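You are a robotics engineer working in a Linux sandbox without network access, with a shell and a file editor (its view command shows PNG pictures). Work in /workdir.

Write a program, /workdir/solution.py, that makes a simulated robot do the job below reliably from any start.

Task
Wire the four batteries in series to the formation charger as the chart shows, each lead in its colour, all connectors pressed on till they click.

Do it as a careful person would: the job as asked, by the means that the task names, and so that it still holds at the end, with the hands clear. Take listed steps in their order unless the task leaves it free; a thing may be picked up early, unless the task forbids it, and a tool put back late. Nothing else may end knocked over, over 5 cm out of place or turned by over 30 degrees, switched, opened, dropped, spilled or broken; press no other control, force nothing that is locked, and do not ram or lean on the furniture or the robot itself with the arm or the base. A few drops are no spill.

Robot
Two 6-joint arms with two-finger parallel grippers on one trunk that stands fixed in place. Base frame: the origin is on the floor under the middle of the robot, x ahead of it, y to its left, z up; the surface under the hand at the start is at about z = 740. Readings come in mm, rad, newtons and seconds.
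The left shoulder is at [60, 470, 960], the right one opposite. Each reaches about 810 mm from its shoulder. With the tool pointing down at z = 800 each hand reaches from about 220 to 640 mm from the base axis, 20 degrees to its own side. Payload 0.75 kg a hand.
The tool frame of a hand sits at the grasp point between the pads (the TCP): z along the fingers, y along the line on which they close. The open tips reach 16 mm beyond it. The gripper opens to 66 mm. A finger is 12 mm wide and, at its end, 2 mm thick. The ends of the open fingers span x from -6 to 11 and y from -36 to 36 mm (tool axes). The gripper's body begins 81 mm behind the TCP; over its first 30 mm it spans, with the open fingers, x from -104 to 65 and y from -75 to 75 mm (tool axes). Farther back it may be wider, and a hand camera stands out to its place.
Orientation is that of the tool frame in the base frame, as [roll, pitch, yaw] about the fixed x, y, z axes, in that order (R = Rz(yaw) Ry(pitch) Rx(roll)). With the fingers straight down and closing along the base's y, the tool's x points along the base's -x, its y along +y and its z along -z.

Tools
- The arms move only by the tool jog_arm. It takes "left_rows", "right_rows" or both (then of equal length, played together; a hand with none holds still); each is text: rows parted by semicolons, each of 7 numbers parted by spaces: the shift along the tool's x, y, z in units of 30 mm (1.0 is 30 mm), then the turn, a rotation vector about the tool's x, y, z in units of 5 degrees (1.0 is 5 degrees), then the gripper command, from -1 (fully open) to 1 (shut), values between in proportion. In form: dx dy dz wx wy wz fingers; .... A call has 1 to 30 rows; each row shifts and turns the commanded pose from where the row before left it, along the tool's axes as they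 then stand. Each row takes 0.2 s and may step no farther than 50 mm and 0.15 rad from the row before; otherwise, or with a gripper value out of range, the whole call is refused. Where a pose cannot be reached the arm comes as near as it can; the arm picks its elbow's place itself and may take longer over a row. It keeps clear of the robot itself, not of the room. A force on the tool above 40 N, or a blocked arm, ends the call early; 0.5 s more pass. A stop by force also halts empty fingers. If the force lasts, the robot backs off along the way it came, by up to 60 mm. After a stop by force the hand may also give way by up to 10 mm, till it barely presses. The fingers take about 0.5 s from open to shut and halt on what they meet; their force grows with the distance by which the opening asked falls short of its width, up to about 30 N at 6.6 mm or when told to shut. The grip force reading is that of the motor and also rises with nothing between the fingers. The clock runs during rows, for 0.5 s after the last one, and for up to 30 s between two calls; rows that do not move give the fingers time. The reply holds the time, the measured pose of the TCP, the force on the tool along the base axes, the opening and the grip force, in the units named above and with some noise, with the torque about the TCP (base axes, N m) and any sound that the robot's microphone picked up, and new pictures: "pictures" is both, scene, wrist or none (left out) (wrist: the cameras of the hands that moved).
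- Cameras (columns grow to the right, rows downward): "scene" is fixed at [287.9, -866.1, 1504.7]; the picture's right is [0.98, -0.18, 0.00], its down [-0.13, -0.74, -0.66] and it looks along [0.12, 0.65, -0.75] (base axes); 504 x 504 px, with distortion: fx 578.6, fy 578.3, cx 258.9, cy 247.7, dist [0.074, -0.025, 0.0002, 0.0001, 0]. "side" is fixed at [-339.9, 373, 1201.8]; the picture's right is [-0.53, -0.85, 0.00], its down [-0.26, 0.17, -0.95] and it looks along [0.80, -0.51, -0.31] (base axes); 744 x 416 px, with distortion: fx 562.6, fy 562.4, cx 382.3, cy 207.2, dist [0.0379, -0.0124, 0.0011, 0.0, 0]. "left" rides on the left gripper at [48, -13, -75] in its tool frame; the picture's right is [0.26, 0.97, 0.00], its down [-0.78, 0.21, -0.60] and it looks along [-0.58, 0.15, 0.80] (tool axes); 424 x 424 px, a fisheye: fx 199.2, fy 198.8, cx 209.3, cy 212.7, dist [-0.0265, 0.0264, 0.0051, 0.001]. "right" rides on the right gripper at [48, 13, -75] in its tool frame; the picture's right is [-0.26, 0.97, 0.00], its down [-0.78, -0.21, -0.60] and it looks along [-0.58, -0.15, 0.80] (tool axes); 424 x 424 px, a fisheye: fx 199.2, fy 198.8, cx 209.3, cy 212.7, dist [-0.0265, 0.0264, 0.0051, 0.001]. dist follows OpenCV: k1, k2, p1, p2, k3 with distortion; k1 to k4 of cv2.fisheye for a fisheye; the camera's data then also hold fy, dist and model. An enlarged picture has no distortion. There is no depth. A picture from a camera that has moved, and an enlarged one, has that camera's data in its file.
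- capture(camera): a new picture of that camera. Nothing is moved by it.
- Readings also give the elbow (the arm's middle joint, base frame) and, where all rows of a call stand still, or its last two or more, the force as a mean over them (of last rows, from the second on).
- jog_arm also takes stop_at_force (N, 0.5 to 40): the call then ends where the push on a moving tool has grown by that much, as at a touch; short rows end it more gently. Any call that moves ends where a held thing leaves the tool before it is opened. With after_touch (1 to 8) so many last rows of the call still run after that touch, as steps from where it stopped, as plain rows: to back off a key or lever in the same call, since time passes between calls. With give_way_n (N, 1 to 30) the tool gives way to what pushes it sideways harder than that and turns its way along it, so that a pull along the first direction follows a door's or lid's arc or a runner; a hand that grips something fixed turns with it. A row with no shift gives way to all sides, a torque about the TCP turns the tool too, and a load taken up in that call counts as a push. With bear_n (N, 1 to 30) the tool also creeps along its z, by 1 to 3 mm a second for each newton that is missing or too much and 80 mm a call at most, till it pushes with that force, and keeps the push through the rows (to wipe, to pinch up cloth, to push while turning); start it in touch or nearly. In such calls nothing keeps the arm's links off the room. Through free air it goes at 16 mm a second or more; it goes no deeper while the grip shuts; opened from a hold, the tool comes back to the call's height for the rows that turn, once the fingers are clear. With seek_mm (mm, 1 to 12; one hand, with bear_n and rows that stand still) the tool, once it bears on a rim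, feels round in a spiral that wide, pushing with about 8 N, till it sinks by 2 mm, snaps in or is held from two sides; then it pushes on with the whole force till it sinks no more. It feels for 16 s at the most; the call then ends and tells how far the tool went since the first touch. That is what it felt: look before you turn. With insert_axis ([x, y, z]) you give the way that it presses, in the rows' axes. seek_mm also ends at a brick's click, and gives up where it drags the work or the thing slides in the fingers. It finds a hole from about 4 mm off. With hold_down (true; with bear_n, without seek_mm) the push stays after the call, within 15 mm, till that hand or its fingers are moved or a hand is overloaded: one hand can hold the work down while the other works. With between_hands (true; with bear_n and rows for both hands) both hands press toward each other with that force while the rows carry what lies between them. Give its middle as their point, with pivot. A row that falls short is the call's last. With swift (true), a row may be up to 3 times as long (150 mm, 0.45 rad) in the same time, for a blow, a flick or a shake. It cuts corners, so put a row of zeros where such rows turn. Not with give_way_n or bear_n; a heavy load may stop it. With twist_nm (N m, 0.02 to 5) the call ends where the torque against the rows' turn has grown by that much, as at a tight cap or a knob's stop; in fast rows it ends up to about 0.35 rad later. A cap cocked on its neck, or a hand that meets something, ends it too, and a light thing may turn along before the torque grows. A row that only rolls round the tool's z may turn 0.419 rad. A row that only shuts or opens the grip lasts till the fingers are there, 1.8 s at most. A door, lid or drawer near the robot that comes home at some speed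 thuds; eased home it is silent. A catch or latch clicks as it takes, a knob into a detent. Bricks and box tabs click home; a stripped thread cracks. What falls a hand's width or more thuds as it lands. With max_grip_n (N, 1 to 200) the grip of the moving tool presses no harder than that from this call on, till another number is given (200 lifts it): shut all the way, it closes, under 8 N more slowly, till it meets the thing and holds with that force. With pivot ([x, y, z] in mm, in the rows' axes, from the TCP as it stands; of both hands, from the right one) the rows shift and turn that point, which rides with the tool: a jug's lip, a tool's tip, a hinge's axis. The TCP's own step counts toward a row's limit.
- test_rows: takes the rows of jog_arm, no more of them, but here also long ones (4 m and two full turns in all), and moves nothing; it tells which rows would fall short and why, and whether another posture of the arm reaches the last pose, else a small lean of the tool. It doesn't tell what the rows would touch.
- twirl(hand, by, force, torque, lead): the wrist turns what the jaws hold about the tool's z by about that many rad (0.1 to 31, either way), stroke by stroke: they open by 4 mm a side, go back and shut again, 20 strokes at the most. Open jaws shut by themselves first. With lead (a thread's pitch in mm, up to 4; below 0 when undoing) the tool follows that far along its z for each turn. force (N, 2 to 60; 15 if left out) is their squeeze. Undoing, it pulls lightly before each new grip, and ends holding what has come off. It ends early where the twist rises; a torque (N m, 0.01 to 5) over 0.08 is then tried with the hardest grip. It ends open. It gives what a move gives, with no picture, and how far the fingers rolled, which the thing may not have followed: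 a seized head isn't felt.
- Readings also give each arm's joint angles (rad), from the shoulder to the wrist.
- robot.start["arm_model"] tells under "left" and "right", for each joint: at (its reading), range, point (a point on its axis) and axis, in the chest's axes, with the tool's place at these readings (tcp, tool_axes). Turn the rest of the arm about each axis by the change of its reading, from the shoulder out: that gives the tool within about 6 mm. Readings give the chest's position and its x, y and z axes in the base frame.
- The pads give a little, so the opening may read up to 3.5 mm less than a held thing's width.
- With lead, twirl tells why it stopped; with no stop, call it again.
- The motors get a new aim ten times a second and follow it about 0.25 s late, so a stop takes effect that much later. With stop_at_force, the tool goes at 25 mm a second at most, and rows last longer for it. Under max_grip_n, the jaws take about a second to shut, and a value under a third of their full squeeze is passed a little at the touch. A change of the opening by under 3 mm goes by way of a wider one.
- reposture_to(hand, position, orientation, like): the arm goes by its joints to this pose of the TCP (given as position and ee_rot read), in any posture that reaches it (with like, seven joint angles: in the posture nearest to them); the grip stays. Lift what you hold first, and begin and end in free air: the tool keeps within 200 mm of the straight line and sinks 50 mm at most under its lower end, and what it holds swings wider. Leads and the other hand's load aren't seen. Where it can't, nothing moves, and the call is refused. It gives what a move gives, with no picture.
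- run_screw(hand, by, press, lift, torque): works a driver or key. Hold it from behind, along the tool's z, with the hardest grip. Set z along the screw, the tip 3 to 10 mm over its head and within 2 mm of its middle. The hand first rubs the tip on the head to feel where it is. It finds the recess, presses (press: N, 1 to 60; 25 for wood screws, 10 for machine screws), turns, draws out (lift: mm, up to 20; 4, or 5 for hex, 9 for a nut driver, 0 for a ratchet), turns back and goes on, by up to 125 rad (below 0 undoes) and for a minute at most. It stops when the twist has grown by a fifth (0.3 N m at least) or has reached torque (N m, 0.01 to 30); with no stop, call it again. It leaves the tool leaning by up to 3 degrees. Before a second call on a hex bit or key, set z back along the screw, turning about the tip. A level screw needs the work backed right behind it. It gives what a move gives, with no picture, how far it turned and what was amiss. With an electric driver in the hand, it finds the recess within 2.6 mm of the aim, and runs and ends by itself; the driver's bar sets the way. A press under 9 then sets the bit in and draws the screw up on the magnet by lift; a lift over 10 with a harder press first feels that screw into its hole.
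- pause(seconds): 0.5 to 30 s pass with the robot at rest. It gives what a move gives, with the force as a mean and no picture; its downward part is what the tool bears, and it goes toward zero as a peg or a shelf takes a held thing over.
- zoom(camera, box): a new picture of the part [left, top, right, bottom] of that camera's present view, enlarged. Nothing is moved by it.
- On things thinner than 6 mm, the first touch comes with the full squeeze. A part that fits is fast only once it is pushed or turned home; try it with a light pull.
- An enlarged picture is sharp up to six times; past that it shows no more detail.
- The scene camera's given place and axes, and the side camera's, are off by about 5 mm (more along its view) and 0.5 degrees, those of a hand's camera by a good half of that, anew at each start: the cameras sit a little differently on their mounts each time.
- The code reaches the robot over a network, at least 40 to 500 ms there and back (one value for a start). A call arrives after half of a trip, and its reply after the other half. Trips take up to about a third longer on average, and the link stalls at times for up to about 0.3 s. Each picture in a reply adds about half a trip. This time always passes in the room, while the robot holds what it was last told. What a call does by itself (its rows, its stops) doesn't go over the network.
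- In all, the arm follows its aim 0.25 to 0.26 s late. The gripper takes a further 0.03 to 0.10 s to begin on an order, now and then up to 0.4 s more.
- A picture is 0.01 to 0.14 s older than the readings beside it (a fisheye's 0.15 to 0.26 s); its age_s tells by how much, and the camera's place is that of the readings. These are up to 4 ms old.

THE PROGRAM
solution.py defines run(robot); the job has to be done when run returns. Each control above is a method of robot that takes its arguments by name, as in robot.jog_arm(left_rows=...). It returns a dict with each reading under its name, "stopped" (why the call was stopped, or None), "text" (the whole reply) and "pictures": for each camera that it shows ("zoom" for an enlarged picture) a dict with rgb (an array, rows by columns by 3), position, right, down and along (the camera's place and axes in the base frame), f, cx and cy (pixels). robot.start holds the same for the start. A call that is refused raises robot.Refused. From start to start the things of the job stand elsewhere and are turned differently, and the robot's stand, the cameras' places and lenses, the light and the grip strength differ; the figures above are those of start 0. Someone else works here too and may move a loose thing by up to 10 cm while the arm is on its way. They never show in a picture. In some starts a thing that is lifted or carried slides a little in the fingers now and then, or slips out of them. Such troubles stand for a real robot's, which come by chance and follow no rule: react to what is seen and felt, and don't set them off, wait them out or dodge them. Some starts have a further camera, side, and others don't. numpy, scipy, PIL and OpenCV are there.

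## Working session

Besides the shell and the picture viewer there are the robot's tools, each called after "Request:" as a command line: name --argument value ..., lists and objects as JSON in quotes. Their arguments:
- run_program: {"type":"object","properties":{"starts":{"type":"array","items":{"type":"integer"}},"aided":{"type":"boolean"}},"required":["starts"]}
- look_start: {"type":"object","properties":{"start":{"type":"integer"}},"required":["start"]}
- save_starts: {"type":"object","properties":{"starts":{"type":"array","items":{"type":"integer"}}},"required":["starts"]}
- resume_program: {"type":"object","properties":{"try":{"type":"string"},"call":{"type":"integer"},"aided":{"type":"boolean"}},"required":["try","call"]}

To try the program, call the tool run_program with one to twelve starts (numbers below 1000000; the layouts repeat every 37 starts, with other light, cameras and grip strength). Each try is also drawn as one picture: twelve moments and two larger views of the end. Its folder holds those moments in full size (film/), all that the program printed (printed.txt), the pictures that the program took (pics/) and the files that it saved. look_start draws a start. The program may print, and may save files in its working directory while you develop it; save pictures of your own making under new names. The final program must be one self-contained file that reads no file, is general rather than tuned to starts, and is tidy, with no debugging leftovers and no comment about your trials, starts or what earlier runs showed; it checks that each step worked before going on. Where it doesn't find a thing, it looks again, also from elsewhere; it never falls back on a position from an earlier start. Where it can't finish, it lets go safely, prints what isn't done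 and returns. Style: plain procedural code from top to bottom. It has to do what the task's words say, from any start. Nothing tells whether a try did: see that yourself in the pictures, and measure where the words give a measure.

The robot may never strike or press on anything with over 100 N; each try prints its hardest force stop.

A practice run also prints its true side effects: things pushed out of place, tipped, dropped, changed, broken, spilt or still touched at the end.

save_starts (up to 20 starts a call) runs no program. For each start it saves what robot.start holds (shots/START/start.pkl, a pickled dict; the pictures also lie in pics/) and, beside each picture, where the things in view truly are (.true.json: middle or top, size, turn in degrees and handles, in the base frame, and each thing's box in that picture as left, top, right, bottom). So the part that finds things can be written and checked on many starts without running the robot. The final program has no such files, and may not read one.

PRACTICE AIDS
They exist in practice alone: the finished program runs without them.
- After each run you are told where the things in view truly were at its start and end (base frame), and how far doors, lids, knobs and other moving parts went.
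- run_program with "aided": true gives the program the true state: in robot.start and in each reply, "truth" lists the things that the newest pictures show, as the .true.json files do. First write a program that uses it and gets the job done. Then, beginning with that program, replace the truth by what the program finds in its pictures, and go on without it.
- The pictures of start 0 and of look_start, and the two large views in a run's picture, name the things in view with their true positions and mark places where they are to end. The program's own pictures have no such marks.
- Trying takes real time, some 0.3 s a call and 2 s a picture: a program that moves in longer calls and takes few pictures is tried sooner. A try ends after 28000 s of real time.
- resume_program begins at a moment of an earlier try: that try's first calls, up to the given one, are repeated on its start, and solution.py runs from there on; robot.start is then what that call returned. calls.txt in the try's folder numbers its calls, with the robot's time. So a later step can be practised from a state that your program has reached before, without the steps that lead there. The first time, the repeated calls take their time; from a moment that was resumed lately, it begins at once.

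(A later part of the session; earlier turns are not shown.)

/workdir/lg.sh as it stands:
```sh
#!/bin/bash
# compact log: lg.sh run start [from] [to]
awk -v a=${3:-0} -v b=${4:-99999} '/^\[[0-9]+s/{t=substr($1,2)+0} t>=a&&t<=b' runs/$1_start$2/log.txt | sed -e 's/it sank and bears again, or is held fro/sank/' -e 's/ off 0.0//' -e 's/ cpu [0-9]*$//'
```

```bash
cd /workdir && cat src/hooks.py src/dev.py && ./lg.sh 026 41 | grep -v '^      [brl][el][adu] ' | cut -c1-200 | head -200
```

```text
LIMIT=2100
_run=run
TRUTH={}
def fmt(x):
    if isinstance(x,np.ndarray) and x.shape==(4,4): return 'T'+str(x[:3,3].round(1))
    if isinstance(x,Record): return getattr(x,'name',None) or (desc(x.pose) if hasattr(x,'pose') else '')
    if isinstance(x,(list,tuple)): return ''
    return str(x)
def loc(p): return place(inverse(world.fixture),p)
def desc(T):
    m=loc(place(T,(0,0,16.5)))
    return f"({m[0]:.1f},{m[1]:.1f},{m[2]:.1f}) tilt {np.degrees(np.arccos(np.clip(T[2,2],-1,1))):.0f} top@{np.degrees(np.arctan2(T[1,2],T[0,2])):.0f} boot@{np.degrees(np.arctan2(T[1,0],T[0,0])):.0f}/{np.degrees(np.arcsin(T[2,0])):.0f}"
def gdesc(G):
    H=inverse(G); p=place(G,PINCH); z=G[:3,2]
    return f"lean {np.degrees(np.arctan2(G[2,0],-G[2,2])):.0f} s {p[2]:.1f} off {np.hypot(*p[:2]):.1f} around {np.degrees(np.arctan2(-G[0,1],G[1,1])):.0f}"
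def truth(p):
    if not TRUTH.get('t'): return ''
    o=np.append(np.round((world.fixture[:2,3]-(25,0))/50)*50+(25,0),0)
    t=min(TRUTH['t'],key=lambda t:norm(t['centre']-o-loc(p)))
    return f"| true {t['centre']-o} err {(loc(p)-(t['centre']-o)).round(1)} tilt {t['tilt']} yaw {t['yaw']}"
def log(*a): print(f"[{world.reply['time']:.0f}s #{NC[0]}]",*a)
NC=[0]; SAVED=[]
def hook(name,after):
    f=globals()[name]
    def g(*a,**k):
        t0=time.process_time(); r=f(*a,**k); dt=time.process_time()-t0
        m=after(r,*a,**k)
        if m is not None: log(name,m,f'cpu {dt:.0f}' if dt>4 else '')
        return r
    globals()[name]=g
def keep(tag,*x):
    m=world.matches; world.matches=[]; o=[a.optics for a in world.arms]
    for a in world.arms: a.optics=a.optics and Record(**{**vars(slim(a.optics)),'rgb':np.zeros((424,424,0))})
    save(f'{NC[0]:04d}_{tag}.pkl',*x,TRUTH.get('t')); world.matches=m
    for a,v in zip(world.arms,o): a.optics=v
LAST={}
def slim(v):
    w=Record(**vars(v))
    for k in('maps','hand','reach','bare','gaps'): vars(w).pop(k,None)
    return w
def a_obs(r,col):
    return col+''.join(f"\n      {c.colour[:3]} {desc(c.pose)} flaw {c.flaw:.2f} -> {None if c.partner is None else (loc(c.partner.middle)[:2].round(),round(float(c.sureness),1),c.cable is not None)}" for c in world.loose)
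hook('observe',a_obs)
def a_find(r,views,col): keep('find_'+col,[slim(v) for v in views])
hook('pair_up',a_find)
hook('best_option',lambda o,l,c:f'NONE of {len(c)}' if o is None else f"{o.cost:.2f}+{o.rest:.2f} {o.arm.name} {loc(o.connector.middle)[:2].round()} {o.post} {gdesc(o.grasp)} {'' if o.direct else 'MOVE'} anchor {loc(o.anchor)[:2].round()}")
def a_insp(r,arm,t,*a): LAST['insp']=LAST.get('insp',[])+r
hook('inspect',a_insp)
def a_ex(r,arm,c):
    V=LAST.pop('insp',[]); keep('exam',[slim(v) for v in V],c.colour,c.middle); return f"{r} {desc(c.pose)} flaw {c.flaw:.2f} views {len(V)} {truth(c.middle)}"
hook('examine',a_ex)
def a_cu(r,*a): LAST['cu']=r
hook('close_up',a_cu)
def a_ll(r,arm,c):
    keep('last',slim(LAST['cu']),c.colour,c.pose); return 'gone' if r is None else f"{(place(r,(0,0,16.5))-c.middle).round(1)}"
hook('last_look',a_ll)
hook('grip',lambda r,arm,o,*a:f"{o} -> {r}" if o==0 else None)
def a_pick(r,arm,c,g):
    LAST['held']=r; return 'FAILED' if r is None else gdesc(inverse(r))+f" q {joints(arm).round(2)}"
hook('take',a_pick)
hook('lift',lambda r,arm:None if r else 'FAILED')
hook('lay',lambda r,arm,held,l,p,s,spot:f"{r} from {loc(s)[:2].round()} to {loc(spot)[:2].round()} root at {loc(place(tool(arm)@held,CABLE_HANGS)).round()}")
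hook('check_posts',lambda r:str(list(world.plugged)))
hook('plug',lambda r,arm,held,l,p,a:p+' '+('OFF' if p not in world.plugged else 'CLICKED' if world.plugged[p].clicked else 'UNCLICKED'))
hook('replug',lambda r,l,e:'done '+e.post)
hook('resting_poses',lambda r,arm,held,*a:desc(r[0]@held) if r else 'NONE')
def a_ih(r,arm,col,h):
    LAST['held']=r; keep('hand',slim(LAST['cu']),col,h,r); T=tool(arm)@r
    return f"{gdesc(inverse(r))} mouth moved {(r[:3,3]-h[:3,3]).round(1)} now {desc(T)} {truth(place(T,(0,0,16.5)))}"
hook('look_in_hand',a_ih)
hook('carry',lambda r,arm,h,*a,**k:None if r else f"FAILED w {world.reply[arm.name+'_width']}")
TR=[]
def traced(name):
    f=globals()[name]
    def g(arm,*a):
        global send
        s0=send; L=[]; post=a[0] if isinstance(a[0],str) else LAST.get('post'); LAST['post']=post; held=LAST['held']
        def send(arm,aims,rest=1):
            r=s0(arm,aims,rest); e=loc((tool(arm)@held)[:3,3] if name!='press_top' else place(tool(arm),(2.9,0,16)))-(*POSTS[post],0); f=world.reply.get(arm.name+'_mean force')
            L.append(f"({e[0]:.1f},{e[1]:.1f},{e[2]:.1f}"+(f"|{f[2]:.0f}" if f is not None else '')+f"{'*' if world.reply.get('heard') else ''})"); return r
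        pre=''
        if name=='lower_on_post':
            c0=world.clicks
            T=tool(arm)@held; m=place(T,(0,0,16.5))
            if TRUTH.get('t'): close_up(arm,m,32)
            pre=f"q {joints(arm).round(2)} {desc(T)} {truth(m)}\n      "
        try: r=f(arm,*a)
        finally: send=s0
        if name=='lower_on_post':
            T=tool(arm)@held; L.append(f" END {(loc(T[:3,3])-(*POSTS[post],0)).round(1)} {'CLICK' if world.clicks>c0 else ''} {LAST.get('seek')}")
        log(name,post,'FAILED' if r is None and name=='lower_on_post' else '',pre+''.join(L)); return r
    globals()[name]=g
for n in('lower_on_post','bear_down','press_top'): traced(n)
hook('resume',lambda r,arm:LAST.get('text') if world.matches else None)
_send=send
def send(arm,aims,rest=1):
    r=_send(arm,aims,rest)
    if len(aims): LAST['text']=f"lead {((arm.aim-arm.read)*1e3).round()} q {arm.read.round(2)}"
    return r
hook('set_down',lambda r,*a:'done')
hook('sight_fixture',lambda r,arm,reach:f'{arm.name} {len(world.matches[-1].marks) if r[1] else 0}' if reach>100 else None)
hook('travel',lambda r,*a,**k:None if r else 'FAILED')
hook('find_chart',lambda r,*a:f"{loc(world.chart[:3,3]).round()} {world.chart_width} fixture {world.fixture[:2,3].round(1)} res {np.mean([norm(m.miss).mean() for m in world.matches]):.2f} n {len(world.matches)}")
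class Rb:
    def __init__(s,robot): s.robot=robot; s.start=robot.start
    def __getattr__(s,k):
        if k=='Refused': return s.robot.Refused
        def f(**kw):
            if world.reply and world.reply['time']>LIMIT: raise TimeoutError
            r=getattr(s.robot,k)(**kw); NC[0]+=1
            if 'seek_mm' in kw: LAST['seek']=str(r['stopped']).split('):')[-1].split('; the comm')[0][:40]+str([l.split(':')[1] for l in r['text'].split('\n') if 'first touch' in l])
            if r.get('truth') and r.get('pictures'): TRUTH['t']=[t for t in r['truth'] if 'connector' in t['name']] or TRUTH.get('t')
            if world.reply and 'seek_mm' not in kw and (r.get('stopped') or (r.get('heard') and 'snap' not in str(r['heard']))): log('!!',k,r.get('stopped'),r.get('heard'))
            return r
        return f
def run(robot):
    import sys,traceback; sys.stdout=open('log.txt','w',buffering=1)
    try: _run(Rb(robot))
    except Exception: print(traceback.format_exc())
    log('END',sum(getattr(e,'clicked',0) for e in world.plugged.values()),'clicked; cpu',round(time.process_time()))
import os,re,pickle,time
np.set_printoptions(precision=2,suppress=True,linewidth=200)
def startno():
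    m=re.search(r'start(\d+)',os.getcwd()); return int(m.group(1)) if m else 0
DOWN=np.diag([-1.,1,-1])
def ori(yaw,tilt,roll=0): return turn(2,np.radians(yaw))@turn(1,-np.radians(tilt))@turn(0,np.radians(roll))@DOWN
def boot(robot):
    world.robot=robot; world.arms=[new_arm(h,robot.start) for h in('left','right')]; world.matches=[]; world.fixture=None
    note(robot.start)
    for a in world.arms: resume(a)
def cons(r,col=''): return [t for t in r['truth'] if t['name'].endswith(col+' connector')]
def cal(robot,which=('right','left')):
    boot(robot)
    for a in world.arms: park(a)
    first=find_fixture(); V=[]
    for a in sorted(world.arms,key=lambda a:a is not first):
        if a.name in which: V+=calibrate_arm(a)
        park(a)
    for a in world.arms: print(a.name,np.degrees(a.offset).round(1),a.mount_error[:3].round(1),[(len(m.marks),round(float(np.sqrt((m.miss**2).mean())),2)) for m in world.matches if m.view.arm is a])
    print('fixture',world.fixture[:2,3],np.degrees(world.fixture[1,0]).round(2),world.reply['time'])
    return V
def save(name,*x):
    w=dict(vars(world)); w['robot']=None; w['reply']={k:v for k,v in w['reply'].items() if k!='pictures'}
    pickle.dump((w,*x),open(name,'wb'))
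def restore(name,robot=None):
    w,*x=pickle.load(open(name,'rb')); vars(world).update(w); world.robot=robot
    return x
[10s #6] sight_fixture right 24 
[140s #59] find_chart [276.  70.   0.] 235.0 fixture [535.2 -52.6] res 0.28 n 35 
[161s #70] observe blue
[186s #80] observe blue
[186s #80] best_option 0.29+2.22 left [ 62. 417.] charger- lean -12 s 11.0 around -158  anchor [-13. 375.] 
[208s #86] examine True (62.7,417.6,757.7) tilt 1 top@-143 boot@-132/-1 flaw 0.05 views 3 | true [ 63. 416. 756.] err [-0.3  1.6  1.7] tilt 0 yaw -134.0 
[208s #86] best_option 0.30+2.22 left [ 63. 418.] charger- lean -12 s 11.0 around -173  anchor [-13. 375.] 
[220s #90] last_look [-0.3  0.1 -0.5] 
[226s #94] grip 0 -> 20.9 
[226s #94] take lean -12 s 11.0 off 0.3 around -172 q [ 0.27  0.88  1.2  -0.26  1.    1.36] 
[238s #97] lay True from [-142.  372.] to [-13. 375.] root at [-13. 376. 976.] 
[248s #103] lower_on_post charger-  q [ 0.48  0.96  0.62  0.12  1.38 -0.58] (60.4,218.5,876.2) tilt 0 top@71 boot@112/-0 | true [ 60. 218. 876.] err [0.4 0.5 0.2] tilt 1 yaw 111.0
      (1.4,-1.0,855.0)(0.6,0.4,850.9)(0.6,-0.3,845.4) END [  1.1  -0.8 835.5]   sank[' [-0.5, -0.3, -5.7]']
[254s #108] bear_down charger-  (1.0,-0.8,835.8|-1)(0.8,-0.8,835.7|1)(0.9,-0.7,835.6|5)(0.9,-0.3,834.4|10)(0.9,-0.6,834.1)
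[273s #121] bear_down charger-  (-1.0,2.4,861.3|8)(-1.1,3.6,856.8|10*)(-1.3,3.5,856.7)
[274s #122] press_top charger-  (-0.1,-2.9,906.7|1)(2.0,1.9,884.2)(-0.4,-0.6,874.2)(-0.1,-0.6,875.1)(-0.2,-1.1,875.4)(1.7,-1.0,880.7)(1.8,0.7,869.7)(-0.1,1.7,869.1|8)(-0.2,2.9,864.5|10*)(-0.4,2.8,864.
[274s #122] plug charger- CLICKED 
[286s #132] observe blue
[286s #132] best_option 1.67+0.00 left [-20. 389.] D- lean 51 s 30.2 around -38  anchor [ 62. 220.] 
[301s #138] examine True (-20.3,388.4,752.5) tilt 91 top@66 boot@-23/53 flaw 0.04 views 3 | true [-20. 388. 751.] err [-0.3  0.4  1.5] tilt 90 yaw -24.0 
[301s #138] best_option 3.65+0.00 left [-20. 388.] D- lean 51 s 30.2 around -30  anchor [ 62. 220.] 
[311s #142] last_look [-0.2 -0.6  0.4] 
[317s #146] grip 0 -> 20.4 
[317s #146] take lean 51 s 29.9 off 0.2 around -30 q [ 0.02  0.97  1.18  0.58  1.43 -2.14] 
[342s #154] lower_on_post D-  q [0.42 0.9  0.92 0.91 0.98 1.73] (62.3,127.0,877.9) tilt 0 top@-129 boot@128/0 | true [ 62. 126. 878.] err [ 0.3  1.  -0.1] tilt 1 yaw 126.0
      (1.2,1.1,852.5)(-0.0,-0.1,849.9)(-0.7,-0.3,846.5) END [ -0.    2.6 835.1]   sank[' [-2.0, 5.8, -7.8]']
[348s #159] bear_down D-  (-0.1,2.8,835.7|1)(-0.2,2.8,835.8|5)(-0.1,2.9,834.6|10)(-0.3,3.2,833.6|14)(-0.3,2.8,832.2)
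[367s #172] bear_down D-  (-6.6,11.5,843.8|5)(-8.0,12.7,842.2|10*)(-7.9,12.3,842.3)
[369s #173] press_top D-  (1.6,-2.2,903.3|-1)(0.1,0.6,884.8)(1.4,-1.5,883.3)(0.6,-0.5,874.9)(-0.7,0.1,873.9)(1.3,-1.3,876.7)(2.6,-0.5,867.9)(2.2,-0.2,867.6|5)(0.9,1.0,865.9|10*)(1.0,0.6,866.0)(0.8,1.8
[369s #173] plug D- CLICKED 
[386s #183] observe red
[386s #183] best_option 0.10+0.83 left [ 53. 362.] charger+ lean 12 s 11.0 around -15  anchor [-103.  385.] 
[402s #189] examine True (53.2,361.9,757.8) tilt 0 top@-22 boot@142/0 flaw 0.05 views 3 | true [ 54. 361. 756.] err [-0.8  0.9  1.8] tilt 0 yaw 141.0 
[402s #189] best_option 0.31+0.83 left [ 53. 362.] charger+ lean -24 s 14.0 around 180  anchor [-103.  385.] 
[418s #194] last_look [ 0.7  0.9 -0.6] 
[428s #201] grip 0 -> 21.1 
[428s #201] take lean -24 s 13.7 off 0.2 around 180 q [ 0.23  0.74  1.53  0.36  0.53 -0.73] 
[436s #203] lay True from [-151.  317.] to [-103.  385.] root at [-105.  389.  973.] 
[450s #209] lower_on_post charger+  q [ 0.56  0.41  1.66  0.28  0.72 -0.67] (-62.3,217.2,877.6) tilt 1 top@-165 boot@120/-0 | true [-62. 217. 878.] err [-0.3  0.2 -0.4] tilt 0 yaw 119.0
      (0.9,-0.1,853.9)(0.8,-0.0,849.2)(1.3,0.0,847.2) END [  0.2  -0.2 834.7]   sank[' [-5.0, 1.8, -7.7]']
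[456s #214] bear_down charger+  (0.1,-0.1,834.9|-2)(0.2,-0.2,835.0|3)(0.3,-0.0,834.7|10)(0.4,0.1,834.1|12)(0.3,-0.1,833.9)
[471s #224] bear_down charger+  (0.7,6.1,857.4|8)(1.0,5.9,854.1|12*)(1.0,5.7,854.1)
[473s #225] press_top charger+  (0.9,-0.4,901.7|-1)(0.6,-0.3,885.0)(0.1,0.1,876.9)(2.4,-0.2,866.8)(-0.1,0.5,866.5|8)(0.3,0.2,863.2|12*)(0.4,0.0,863.2)(-1.0,0.5,901.3)
[473s #225] plug charger+ CLICKED 
[486s #235] observe red
[486s #235] best_option 1.21+0.00 left [-103.  406.] A+ lean 70 s 8.0 around 112  anchor [-62. 220.] 
[502s #241] examine True (-102.2,406.3,752.3) tilt 86 top@143 boot@-129/-18 flaw 0.05 views 3 | true [-102.  406.  751.] err [-0.2  0.3  1.3] tilt 90 yaw -127.0 
[502s #241] best_option 2.12+0.00 left [-102.  406.] A+ lean 70 s 5.5 around 120  anchor [-62. 220.] 
[510s #245] last_look [ 0.7  0.1 -0. ] 
[517s #249] grip 0 -> 20.9 
[517s #249] take lean 70 s 4.6 off 0.1 around 120 q [ 0.15  0.49  2.02  0.61  0.56 -0.98] 
[544s #257] lower_on_post A+  q [ 1.12  0.91  1.23 -1.33  1.34 -1.03] (-59.4,120.7,881.8) tilt 1 top@177 boot@81/0 | true [-59. 121. 882.] err [-0.4 -0.3 -0.2] tilt 3 yaw 75.0
      (1.1,-1.5,855.6)(0.1,0.5,847.4)(-0.2,-0.6,845.3) END [  0.6  -0.1 830.8] CLICK  sank[' [-0.3, -0.1, -5.3]']
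[549s #260] plug A+ CLICKED 
[579s #273] observe black
[579s #273] best_option 0.34+2.68 right [  51. -231.] C- lean 24 s 14.0 around -15  anchor [  57. -215.] 
[617s #279] examine True (51.5,-230.6,755.8) tilt 1 top@89 boot@-121/1 flaw 0.08 views 3 | true [  52. -230.  756.] err [-0.5 -0.6 -0.2] tilt 0 yaw -120.0 
[617s #279] best_option 0.30+2.68 right [  52. -231.] C- lean -24 s 11.0 around 165  anchor [  57. -215.] 
[630s #284] last_look [-0.2 -0.2 -0.3] 
[637s #288] grip 0 -> 20.9 
[637s #288] take lean -24 s 10.6 off 1.7 around 165 q [ 0.28  0.77  1.49  0.35  0.54 -0.77] 
[648s #291] lay True from [-150. -201.] to [  57. -215.] root at [  56. -219.  976.] 
[660s #298] lower_on_post C-  q [ 0.56  1.    0.6   0.21  1.17 -0.53] (60.3,-32.0,876.5) tilt 0 top@-149 boot@-105/-0 | true [ 61. -30. 878.] err [-0.7 -2.  -1.5] tilt 1 yaw -104.0
      (0.9,0.7,854.6)(1.0,0.5,854.0)(-0.2,1.2,843.2)(-0.7,-0.8,843.8) END [ -0.3  -1.2 833.5]   sank[' [-0.1, 0.1, -5.1]']
[666s #303] bear_down C-  (-0.6,-1.4,833.4|-1)(-0.4,-1.2,833.5|5)(-0.4,-1.3,833.5|10)(-0.9,-1.6,830.5|13*)(-0.8,-1.5,830.1)
[672s #306] plug C- CLICKED 
[692s #318] observe black
[692s #318] best_option 1.90+0.00 right [  11. -225.] D+ lean -51 s 30.2 around -105  anchor [ 62. -36.] 
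[719s #324] examine True (12.9,-225.6,750.7) tilt 90 top@-105 boot@-15/-19 flaw 0.21 views 3 | true [  13. -226.  751.] err [-0.1  0.4 -0.3] tilt 90 yaw -14.0 
[719s #324] best_option 3.85+0.00 right [  13. -226.] D+ lean -51 s 30.2 around -75  anchor [ 62. -36.] 
[731s #328] last_look [-0.3 -0.9  0.4] 
[743s #337] grip 0 -> 20.4 
[743s #337] take lean -51 s 30.1 off 0.7 around -75 q [0.09 0.79 1.57 0.94 0.85 1.27] 
[773s #345] lower_on_post D+  q [ 0.53  0.96  0.8   0.8   0.83 -1.15] (68.0,30.0,877.7) tilt 1 top@144 boot@149/-1 | true [ 68.  30. 878.] err [-0.  -0.  -0.3] tilt 4 yaw 148.0
      (-3.3,2.0,854.1)(-1.6,2.5,849.9)(0.7,-0.1,846.2) END [  1.3   3.2 829.2] CLICK  sank[' [0.6, 0.2, -7.3]']
[778s #348] plug D+ CLICKED 
[838s #371] observe black
[838s #371] best_option 1.32+0.81 right [-137. -360.] B+ lean 44 s 30.2 around 53  anchor [-123. -215.] 
[876s #378] examine True (-137.2,-360.3,750.6) tilt 92 top@73 boot@162/38 flaw 0.11 views 3 | true [-136. -361.  751.] err [-1.2  0.7 -0.4] tilt 90 yaw 164.0 
[876s #378] best_option 2.79+0.81 right [-137. -360.] B+ lean 44 s 30.2 around 53  anchor [-123. -215.] 
[894s #383] last_look [-0.4 -0.1  0. ] 
[904s #390] grip 0 -> 20.4 
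[904s #390] take lean 43 s 29.2 off 0.1 around 52 q [ 0.52  0.79  1.67 -0.55  1.39  2.68] 
[915s #393] lay True from [  19. -361.] to [-123. -215.] root at [-126. -215.  978.] 
[935s #399] lower_on_post B+  q [0.49 0.73 1.18 0.79 1.26 1.41] (-63.3,-35.1,876.4) tilt 1 top@102 boot@-120/1 | true [-63. -35. 875.] err [-0.3 -0.1  1.4] tilt 1 yaw -122.0
      (2.1,2.3,854.6)(0.3,0.6,850.3)(0.1,-0.7,845.0) END [ -0.6   1.  831.4] CLICK  sank[' [-0.9, -0.4, -6.5]']
[940s #402] plug B+ CLICKED 
[988s #424] observe black
[988s #424] best_option 1.74+0.00 right [ -82. -209.] A- lean -51 s 30.2 around -105  anchor [-62. -36.] 
[1027s #431] examine True (-82.2,-208.7,750.7) tilt 91 top@-112 boot@-22/17 flaw 0.09 views 3 | true [ -82. -209.  751.] err [-0.2  0.3 -0.3] tilt 90 yaw -21.0 
[1027s #431] best_option 2.61+0.00 right [ -82. -209.] A- lean -51 s 30.2 around -105  anchor [-62. -36.] 
[1038s #435] last_look [-0.2 -0.6 -0.3] 
[1044s #439] grip 0 -> 20.4 
[1044s #439] take lean -51 s 29.4 off 0.2 around -105 q [0.21 0.56 2.13 1.58 0.55 0.69] 
[1073s #447] lower_on_post A-  q [ 0.56  0.9   0.91  0.91  1.28 -1.67] (-56.9,32.7,877.0) tilt 1 top@167 boot@-142/-1 | true [-57.  33. 877.] err [ 0.1 -0.3  0. ] tilt 1 yaw -144.0
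      (0.7,1.4,856.4)(-0.1,1.0,849.7)(0.5,-0.7,844.1) END [  0.5  -1.6 830.6] CLICK  sank[' [-0.1, -2.5, -6.6]']
[1078s #450] plug A- CLICKED 
[1135s #472] observe black
[1135s #472] best_option 1.65+0.87 right [-101.  -27.] B- lean 63 s 8.0 around 128  anchor [-113. -285.] 
[1172s #479] examine False (-100.7,-26.6,809.4) tilt 76 top@-93 boot@3/24 flaw 0.64 views 3 | true [-62. -36. 848.] err [-38.7   9.4 -38.6] tilt 1 yaw -122.0 
[1221s #501] observe black
[1221s #501] best_option 3.54+0.67 right [  40. -202.] B- lean -90 s 5.5 around 112  anchor [-113. -285.]
[1258s #508] examine True (40.9,-202.9,752.4) tilt 99 top@130 boot@50/47 flaw 0.16 views 3 | true [  41. -203.  753.] err [-0.1  0.1 -0.6] tilt 98 yaw 50.0 
[1258s #508] best_option 4.79+0.67 right [  41. -203.] B- lean 112 s 8.0 around -45 MOVE anchor [-113. -285.]
[1286s #512] last_look [-0.2 -0.8 -0.2] 
[1297s #520] grip 0 -> 20.6 
[1297s #520] take lean 113 s 7.9 off 0.8 around -45 q [0.29 1.03 0.88 0.24 1.28 1.07] 
[1298s #521] resting_poses (-43.0,-295.0,753.8) tilt 93 top@135 boot@48/45
[1309s #524] resume lead [-85.  32.  20. -76.  23. -19.] q [0.17 0.77 1.42 0.33 1.21 0.75] 
[1317s #528] set_down done
[1360s #550] observe black
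[1360s #550] best_option 2.23+0.58 right [ -23. -247.] B- lean 70 s 30.2 around -75  anchor [-113. -285.] 
[1389s #557] examine True (-23.4,-246.6,750.4) tilt 90 top@125 boot@35/33 flaw 0.07 views 3 | true [ -23. -247.  751.] err [-0.4  0.4 -0.6] tilt 90 yaw 36.0 
[1389s #557] best_option 2.88+0.58 right [ -23. -247.] B- lean -70 s 30.2 around 112  anchor [-113. -285.] 
[1399s #561] last_look [-0.7  0.2  0.2] 
[1408s #567] grip 0 -> 20.4 
[1408s #567] take lean -70 s 28.7 off 0.3 around 113 q [ 0.55  0.65  1.74 -0.61  0.65 -1.13] 
[1410s #569] !! jog_arm stopped in row 20 (right hand): the held thing left the tool; the commanded pose is now the measured one thud
[1414s #569] carry FAILED w 0.0 
[1414s #569] lay False from [-95. -27.] to [-113. -285.] root at [ -83.  -62. 1116.] 
[1419s #572] set_down done 
[1419s #572] plug B- OFF 
[1480s #604] observe black
[1480s #604] best_option 2.60+1.01 right [  32. -156.] B- lean -90 s 30.2 around 68  anchor [ -63. -295.] 
[1520s #617] examine True (32.7,-153.2,820.4) tilt 110 top@-1 boot@76/32 flaw 0.06 views 6 | true [  33. -153.  821.] err [-0.3 -0.2 -0.6] tilt 105 yaw -123.0 
[1520s #617] best_option 2.81+1.04 right [  33. -153.] B- lean -90 s 8.0 around -67  anchor [ -63. -295.] 
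[1532s #621] last_look [ 0.  -0.1 -0. ] 
[1541s #628] grip 0 -> 20.9 
[1541s #628] take lean -90 s 7.3 off 1.0 around -67 q [ 0.16  0.98  1.09  1.08  1.35 -0.06] 
[1543s #630] !! jog_arm stopped in row 15 (right hand): the arm was blocked; the commanded pose is now the measured one pop
[1547s #630] carry FAILED w 20.6 
[1547s #630] lay False from [  33. -153.] to [ -63. -295.] root at [  50. -150. 1077.] 
[1570s #636] lower_on_post B-  q [ 0.21  0.77  1.87  1.87  1.41 -2.67] (-60.4,-123.3,880.7) tilt 1 top@-140 boot@150/-0 | true [ -60. -125.  880.] err [-0.4  1.7  0.7] tilt 1 yaw 12.0
      (0.9,0.2,853.1)(-0.4,0.7,848.3)(-0.3,0.6,846.5) END [ -0.4   2.6 831.2] CLICK  sank[' [-0.2, -0.2, -6.7]']
[1574s #639] plug B- CLICKED 
[1602s #652] resume lead [  8. -26.  48. -15. -34.  -3.] q [0.57 0.93 0.51 0.13 1.43 1.62] 
[1618s #661] check_posts ['charger-', 'D-', 'charger+', 'A+', 'C-', 'B+', 'A-', 'B-'] 
[1678s #685] observe black
[1678s #685] best_option 2.38+0.00 right [  15. -187.] C+ lean 70 s 30.2 around 98  anchor [ -62. -124.] 
[1718s #693] examine True (15.5,-187.2,750.9) tilt 90 top@-163 boot@-73/-21 flaw 0.11 views 3 | true [  16. -187.  751.] err [-0.5 -0.2 -0.1] tilt 90 yaw -72.0 
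[1718s #693] best_option 4.42+0.00 right [  15. -187.] C+ lean 70 s 8.0 around 98  anchor [ -62. -124.]
[1732s #697] last_look [ 0.7 -0.  -0.1] 
[1738s #701] grip 0 -> 20.6 
[1738s #701] take lean 70 s 6.8 off 0.2 around 97 q [ 0.36  0.75  1.53  0.42  0.53 -0.23] 
[1772s #709] lower_on_post C+  q [0.17 0.97 1.11 1.33 1.27 1.14] (59.4,-123.0,876.8) tilt 0 top@-7 boot@173/0 | true [  60. -123.  877.] err [-0.6 -0.  -0.2] tilt 1 yaw 172.0
      (2.4,0.8,852.6)(0.8,0.5,849.5)(0.1,-0.2,846.3) END [ -0.6  -0.6 833.8]  None[' [0.2, 0.0, -3.3]']
[1778s #714] bear_down C+  (-0.8,-1.0,833.8|6)(-0.5,-0.8,833.7|19)(-0.8,-0.9,833.8|15)(-0.8,-1.0,833.9|25)(-0.7,-0.8,833.7)
[1790s #719] resume lead [-17.  22. -79.  23.  47.   4.] q [ 0.51  0.86  0.71 -0.    1.39 -0.03] 
[1798s #726] bear_down C+  (5.9,3.7,870.6|8)(6.3,4.5,866.4|12*)(7.7,5.0,866.5)
[1800s #727] press_top C+  (-1.8,1.4,900.0|0)(0.1,0.0,883.3)(1.9,0.9,879.0)(0.9,0.3,876.2)(-0.6,0.0,868.8)(0.7,0.7,868.5|8)(1.1,1.5,864.4|12*)(2.5,2.0,864.4)(0.6,1.6,901.0)
[1800s #727] plug C+ CLICKED 
[1842s #746] check_posts ['charger-', 'D-', 'charger+', 'A+', 'C-', 'B+', 'A-', 'B-', 'C+'] 
[1898s #770] observe black
[1898s #770] best_option 1.85+0.00 left [-100.  -26.] D+ lean -51 s 30.2 around -67  anchor [ 62. -36.] 
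[1915s #776] examine False (-100.3,-26.4,812.8) tilt 75 top@92 boot@126/-72 flaw 0.53 views 3 | true [-62. -36. 847.] err [-38.3   9.6 -34.2] tilt 1 yaw -122.0 
[1973s #800] observe black
[1973s #800] best_option 6.79+0.00 right [-99. -27.] D+ lean 100 s 8.0 around 75 MOVE anchor [ 62. -36.]
[2000s #807] examine False (-99.1,-26.6,812.9) tilt 104 top@-89 boot@-38/68 flaw 0.51 views 3 | true [-62. -36. 847.] err [-37.1   9.4 -34.1] tilt 1 yaw -122.0 
[2000s #807] best_option 0.78+3.03 right [ 62. -36.] C- lean -24 s 11.0 around 158  anchor [  57. -215.] 
[2021s #820] grip 0 -> 21.1 
[2021s #820] take lean -23 s 9.9 off 0.5 around 157 q [ 0.58  0.99  0.71  0.15  1.06 -0.38] 
[2021s #821] !! jog_arm None pop
[2032s #823] lay True from [-99. -27.] to [  57. -215.] root at [  55. -216.  974.] 
[2048s #830] lower_on_post C- FAILED q [ 0.57  0.96  0.65  0.14  1.13 -0.37] (64.6,-37.0,878.6) tilt 1 top@-169 boot@-105/-0 | true [ 62. -40. 877.] err [2.6 3.  1.6] tilt 50 yaw -94.0
      (0.7,-0.3,852.2)(3.4,1.2,850.6)(0.1,-1.0,847.1)(6.0,9.9,861.7) END [  6.    9.9 861.7]   sank[' [-0.1, 8.1, -6.3]']
[2051s #832] look_in_hand lean 26 s 11.4 off 1.9 around 155 mouth moved [-10.2  -0.    0.1] now (66.0,-60.2,877.1) tilt 36 top@-124 boot@-53/-13 | true [ 66. -60. 878.] err [-0.  -0.2 -0.9] tilt 37 ya
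[2067s #840] lower_on_post C-  q [ 0.7   0.97  0.66 -0.28  1.15 -2.46] (63.0,-37.7,873.8) tilt 0 top@15 boot@29/-0 | true [ 64. -37. 875.] err [-1.  -0.7 -1.2] tilt 1 yaw 28.0
      (0.4,-0.6,855.0)(0.4,0.4,848.6)(-0.5,0.1,842.1)(-0.2,0.2,842.7)(0.4,0.1,843.1) END [  2.5  -0.8 833.3]   sank[' [1.3, -0.8, -7.7]']
[2073s #845] bear_down C-  (1.9,-1.0,833.4|-1)(2.2,-0.8,833.5|4)(2.3,-0.9,833.5|9)(2.2,-0.9,833.3|14)(2.2,-0.7,833.2)
[2093s #859] bear_down C-  (-5.1,-0.9,862.3|3)(-2.1,2.0,861.6|14)(-6.5,0.3,858.0|13*)(-7.0,0.3,858.1)
[2094s #860] press_top C-  (3.3,-0.9,898.3|-2)(-1.8,1.5,881.4)(0.2,2.4,879.3)(0.1,-0.2,876.2)(0.6,-0.7,876.4)(2.1,0.5,878.2)(2.8,1.3,871.3)(-1.5,0.1,870.5|3)(1.4,2.9,869.9|14)(-2.8,1.2,866.3|13*)(-3.3
[2094s #860] plug C- CLICKED 
[2094s #860] replug done C- 
Traceback (most recent call last):
  File "solution.py", line 1839, in run
    try: _run(Rb(robot))
         ~~~~^^^^^^^^^^^
  File "solution.py", line 1686, in run
    wire(link)
    ~~~~^^^^^^
  File "solution.py", line 1654, in wire
    advance(link)
    ~~~~~~~^^^^^^
  File "solution.py", line 1608, in advance
    connectors = observe(link.colour)
  File "solution.py", line 1747, in g
    t0=time.process_time(); r=f(*a,**k); dt=time.process_time()-t0
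                              ~^^^^^^^^
  File "solution.py", line 1520, in observe
    views += survey(LOOKOUTS[side])
             ~~~~~~^^^^^^^^^^^^^^^^
  File "solution.py", line 934, in survey
    views.append(classify(capture(arm)))
                          ~~~~~~~^^^^^
  File "solution.py", line 322, in capture
    view = picture_of(arm, world.robot.capture(camera=arm.name)['pictures'][arm.name])
                           ~~~~~~~~~~~~~~~~~~~^^^^^^^^^^^^^^^^^
  File "solution.py", line 1830, in f
    if world.reply and world.reply['time']>LIMIT: raise TimeoutError
                                                  ^^^^^^^^^^^^^^^^^^
```

```bash
cd /workdir && ./lg.sh 026 41 560 1700 | grep -A7 'observe' | grep -E 'observe|^      bl' | cut -c1-160; ls runs/026_start41 | head -80; ls runs/026_start41/film
```

```text
[579s #273] observe black
      bla (-99.5,-284.4,754.0) tilt 1 top@-13 boot@75/-0 flaw 0.21 -> (array([  11., -249.]), 0.9, True)
      bla (50.6,-231.0,752.8) tilt 2 top@58 boot@-121/2 flaw 0.21 -> (array([-150., -201.]), 0.9, True)
      bla (-149.9,-200.8,754.9) tilt 1 top@-153 boot@164/-1 flaw 0.23 -> (array([  51., -231.]), 0.9, True)
      bla (17.4,-361.1,749.2) tilt 93 top@-46 boot@41/42 flaw 0.27 -> (array([-137., -360.]), 32.0, True)
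      bla (-136.7,-360.4,749.4) tilt 90 top@73 boot@163/39 flaw 0.30 -> (array([  17., -361.]), 32.0, True)
      bla (11.3,-249.3,752.1) tilt 85 top@144 boot@56/-24 flaw 0.52 -> (array([ -99., -284.]), 0.9, True)
[692s #318] observe black
      bla (-136.9,-360.3,748.4) tilt 95 top@74 boot@159/40 flaw 0.18 -> (array([  18., -361.]), 59.7, True)
      bla (10.6,-225.5,750.5) tilt 91 top@-96 boot@-6/14 flaw 0.23 -> (array([ 62., -36.]), 30.2, False)
      bla (-150.7,-195.9,755.3) tilt 2 top@175 boot@174/-2 flaw 0.23 -> (array([  42., -203.]), 30.2, True)
      bla (42.4,-202.8,749.7) tilt 90 top@134 boot@44/48 flaw 0.23 -> (array([-151., -196.]), 30.2, True)
      bla (17.9,-361.0,748.6) tilt 91 top@-48 boot@41/41 flaw 0.28 -> (array([-137., -360.]), 59.7, True)
[838s #371] observe black
      bla (40.4,-202.3,751.7) tilt 96 top@132 boot@46/34 flaw 0.19 -> (array([  34., -157.]), 68.7, True)
      bla (-137.0,-360.2,750.5) tilt 93 top@76 boot@164/40 flaw 0.30 -> (array([  19., -361.]), 68.7, True)
      bla (18.9,-360.5,749.5) tilt 90 top@-45 boot@45/38 flaw 0.30 -> (array([-137., -360.]), 68.7, True)
      bla (34.1,-157.3,807.7) tilt 99 top@2 boot@87/29 flaw 1.50 -> (array([  40., -202.]), 68.7, True)
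[988s #424] observe black
      bla (40.8,-147.6,833.1) tilt 97 top@-5 boot@86/-6 flaw 0.14 -> (array([  40., -203.]), 17.9, False)
      bla (40.1,-202.5,751.7) tilt 97 top@131 boot@47/41 flaw 0.18 -> (array([  41., -148.]), 17.9, False)
      bla (-82.3,-209.2,749.8) tilt 90 top@-110 boot@-20/13 flaw 0.24 -> (array([-62., -36.]), 17.9, False)
[1135s #472] observe black
      bla (40.3,-202.5,752.0) tilt 97 top@131 boot@47/36 flaw 0.21 -> (array([-101.,  -27.]), 99.0, False)
      bla (-100.7,-26.6,809.4) tilt 76 top@-93 boot@3/24 flaw 0.64 -> (array([  40., -202.]), 99.0, False)
[1221s #501] observe black
      bla (40.3,-202.2,751.9) tilt 98 top@130 boot@47/41 flaw 0.21 -> (array([  38., -154.]), 99.0, False)
      bla (37.5,-154.3,814.4) tilt 134 top@6 boot@22/44 flaw 1.35 -> (array([  40., -202.]), 99.0, False)
[1360s #550] observe black
      bla (-23.5,-247.2,749.6) tilt 90 top@125 boot@35/22 flaw 0.14 -> (array([-95., -27.]), 99.0, False)
      bla (-95.0,-26.8,817.6) tilt 76 top@89 boot@153/-60 flaw 0.56 -> (array([ -23., -247.]), 99.0, False)
[1480s #604] observe black
      bla (32.5,-156.1,814.5) tilt 108 top@-0 boot@-130/-63 flaw 0.28 -> None
[1678s #685] observe black
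      bla (15.4,-187.4,750.7) tilt 90 top@-159 boot@-69/-17 flaw 0.25 -> (array([ -62., -124.]), 43.5, False)
      bla (-99.8,-26.6,813.0) tilt 105 top@-87 boot@-26/62 flaw 0.52 -> (array([ 62., -36.]), 43.5, True)
0070_find_blue.pkl
0070_find_red.pkl
0080_find_blue.pkl
0080_find_red.pkl
0086_exam.pkl
0090_last.pkl
0132_find_blue.pkl
0132_find_red.pkl
0138_exam.pkl
0142_last.pkl
0183_find_red.pkl
0189_exam.pkl
0194_last.pkl
0235_find_red.pkl
0241_exam.pkl
0245_last.pkl
0273_find_black.pkl
0279_exam.pkl
0284_last.pkl
0318_find_black.pkl
0324_exam.pkl
0328_last.pkl
0371_find_black.pkl
0378_exam.pkl
0383_last.pkl
0424_find_black.pkl
0431_exam.pkl
0435_last.pkl
0472_find_black.pkl
0479_exam.pkl
0501_find_black.pkl
0508_exam.pkl
0512_last.pkl
0550_find_black.pkl
0557_exam.pkl
0561_last.pkl
0604_find_black.pkl
0617_exam.pkl
0621_last.pkl
0685_find_black.pkl
0693_exam.pkl
0697_last.pkl
0770_find_black.pkl
0776_exam.pkl
0800_find_black.pkl
0807_exam.pkl
0832_hand.pkl
calls.txt
film
film.png
log.txt
pics
printed.txt
solution.py
00_0s.png
01_54s.png
02_103s.png
03_186s.png
04_311s.png
05_494s.png
06_713s.png
07_987s.png
08_1221s.png
09_1511s.png
10_1790s.png
11_2101s.png
```

```bash
cd /workdir && ./lg.sh 026 64 890 1460 | grep -v '^      [brl][el][adu] ' | grep -v -E 'best_option|observe|grip 0|replug' | cut -c1-330
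```

```text
[898s #374] take lean 35 s 7.7 off 0.4 around -15 q [0.59 1.02 0.74 0.42 0.91 2.38] 
[898s #375] !! jog_arm None pop
[909s #377] lay True from [  37. -215.] to [ -23. -215.] root at [ -25. -217.  974.] 
[926s #383] lower_on_post C-  q [0.62 0.94 0.79 0.31 0.88 2.58] (63.0,-36.1,879.1) tilt 0 top@-120 boot@-105/-0 | true [ 64. -35. 880.] err [-1.  -1.1 -0.9] tilt 3 yaw -107.0
      (0.5,0.7,854.1)(0.8,1.0,848.2)(0.7,0.9,848.0) END [ -1.   -0.8 834.5]   sank[' [-3.6, -3.1, -7.9]']
[933s #388] bear_down C-  (-1.0,-0.9,834.7|-1)(-1.0,-0.9,834.6|4)(-0.9,-0.9,834.4|8)(-0.9,-1.0,833.0|13)(-0.9,-0.8,832.9)
[938s #391] press_top C-  
[938s #391] press_top C-  
[938s #391] plug C- UNCLICKED 
[958s #404] take lean 35 s 12.4 off 0.9 around -15 q [0.62 0.96 0.83 0.35 0.81 2.54] 
[968s #407] lay True from [ -23. -215.] to [   7. -235.] root at [   4. -239.  967.] 
[988s #414] lower_on_post C-  q [0.62 0.93 0.78 0.31 0.88 2.57] (62.6,-33.4,883.1) tilt 1 top@167 boot@-104/-0 | true [ 63. -33. 887.] err [-0.4 -0.4 -3.9] tilt 2 yaw -107.0
      (-0.5,1.6,853.8)(0.0,0.6,849.2)(1.4,1.2,849.1)(1.3,-0.9,846.4) END [  0.1   0.9 827. ] CLICK  sank[' [0.4, 0.6, -6.9]']
[993s #417] plug C- CLICKED 
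[1046s #435] examine True (-25.4,-201.6,750.2) tilt 91 top@-60 boot@-150/-16 flaw 0.17 views 3 | true [ -25. -201.  751.] err [-0.4 -0.6 -0.8] tilt 90 yaw -151.0 
[1064s #440] last_look [-0.8 -0.6 -0.3] 
[1080s #451] take FAILED 
[1151s #477] take lean 35 s 11.1 off 0.6 around -15 q [0.62 0.96 0.83 0.32 0.81 2.55] 
[1151s #478] !! jog_arm None pop
[1161s #480] lay True from [ -25. -202.] to [  37. -215.] root at [  35. -220.  972.] 
[1179s #487] lower_on_post C-  q [0.62 0.94 0.77 0.3  0.89 2.59] (62.2,-33.7,877.9) tilt 0 top@155 boot@-105/0 | true [ 64. -32. 879.] err [-1.8 -1.7 -1.1] tilt 1 yaw -107.0
      (1.4,0.2,854.4)(-0.5,0.7,849.0)(0.5,1.3,848.3)(1.2,0.4,847.6) END [ -1.1  -0.9 834.8]   sank[' [-4.5, -2.9, -7.3]']
[1186s #492] bear_down C-  (-1.0,-0.9,834.9|1)(-1.1,-0.9,834.9|5)(-1.2,-1.2,834.2|10)(-1.1,-1.2,833.0|13)(-1.3,-1.1,833.1)
[1191s #495] press_top C-  
[1191s #495] press_top C-  
[1191s #495] plug C- UNCLICKED 
[1205s #503] take lean 35 s 11.2 off 0.6 around -15 q [0.62 0.96 0.84 0.34 0.81 2.53] 
[1215s #506] lay True from [  37. -215.] to [  57. -245.] root at [  56. -249.  971.] 
[1228s #512] lower_on_post C-  q [0.63 0.94 0.78 0.3  0.89 2.57] (60.3,-32.8,879.2) tilt 1 top@120 boot@-104/0 | true [ 61. -33. 883.] err [-0.7  0.2 -3.8] tilt 1 yaw -107.0
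      (1.7,1.8,858.1)(0.2,0.3,848.5)(-0.8,0.2,844.1) END [  0.6   2.  831. ]   sank[' [0.2, 1.0, -6.0]']
[1235s #517] bear_down C-  (0.3,2.0,831.1|-1)(0.4,2.3,831.2|-1)(0.7,2.3,830.7|9)(0.5,2.2,830.7|7)(0.5,2.3,830.7)
[1240s #520] press_top C-  
[1240s #520] press_top C-  
[1240s #520] plug C- UNCLICKED 
[1259s #529] take lean -34 s 10.7 off 0.4 around 165 q [ 0.63  0.99  0.78  0.31  0.84 -0.58] 
[1274s #532] lay True from [  57. -245.] to [-133.    5.] root at [-136.    4.  973.] 
[1288s #538] lower_on_post C-  q [ 0.75  0.96  0.74 -0.24  0.9   0.45] (62.6,-35.0,876.3) tilt 1 top@-7 boot@-142/0 | true [ 66. -34. 881.] err [-3.4 -1.  -4.7] tilt 13 yaw -143.0
      (2.0,-0.7,855.1)(0.9,-0.9,848.5)(0.6,0.5,847.3) END [  0.1   0.6 830.2]   sank[' [-3.1, -2.3, -6.1]']
[1295s #543] bear_down C-  (-0.2,0.4,830.4|-0)(0.0,0.5,830.3|7)(-0.0,0.3,830.0|9)(-0.0,0.2,829.6|13)(-0.3,0.3,829.5)
[1300s #546] press_top C-  
[1300s #546] press_top C-  
[1300s #546] plug C- UNCLICKED 
[1313s #553] take lean -35 s 11.8 off 0.3 around 165 q [ 0.75  0.97  0.82 -0.28  0.8   0.49] 
[1327s #556] lay True from [-133.    5.] to [  57. -245.] root at [  57. -248.  972.] 
[1346s #564] lower_on_post C-  q [ 0.63  0.96  0.72  0.29  0.91 -0.54] (60.7,-29.9,878.5) tilt 1 top@166 boot@-105/-0 | true [ 63. -27. 883.] err [-2.3 -2.9 -4.5] tilt 13 yaw -106.0
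      (1.2,-0.1,857.3)(2.8,0.3,852.1)(-1.6,-0.4,842.8)(-0.8,-1.2,842.9)(0.8,0.3,846.5) END [  1.1   2.8 830.6]   sank[' [-2.6, -0.4, -6.3]']
[1353s #569] bear_down C-  (0.9,2.5,830.9|-2)(1.0,2.6,831.0|3)(1.0,2.6,830.7|8)(0.7,2.4,830.8|6)(0.9,2.5,830.8)
[1358s #572] press_top C-  
[1358s #572] press_top C-  
[1358s #572] plug C- UNCLICKED 
[1371s #579] take lean -35 s 11.7 off 0.4 around 165 q [ 0.62  0.98  0.79  0.33  0.83 -0.59] 
[1384s #582] lay True from [  57. -245.] to [-123.  -75.] root at [-127.  -76.  968.] 
[1400s #589] lower_on_post C-  q [ 0.72  0.91  0.82 -0.15  0.81  0.26] (63.4,-35.4,880.9) tilt 0 top@-119 boot@-134/-0 | true [ 70. -32. 887.] err [-6.6 -3.4 -6.1] tilt 26 yaw -134.0
      (1.2,0.1,854.8)(0.9,-0.0,850.3)(1.5,0.7,849.1)(-0.3,0.9,844.2) END [  1.    1.4 830.4]   sank[' [0.2, -0.2, -2.4]']
[1406s #594] bear_down C-  (1.2,1.3,830.5|-1)(1.0,1.1,830.5|2)(1.3,1.3,830.3|8)(0.0,0.3,830.0|6)(-0.1,0.2,829.8)
[1412s #597] press_top C-  
[1412s #597] press_top C-  
[1412s #597] plug C- UNCLICKED 
[1430s #607] take FAILED 
[1456s #618] check_posts ['charger-', 'D-', 'charger+', 'A+', 'C-'] 
```

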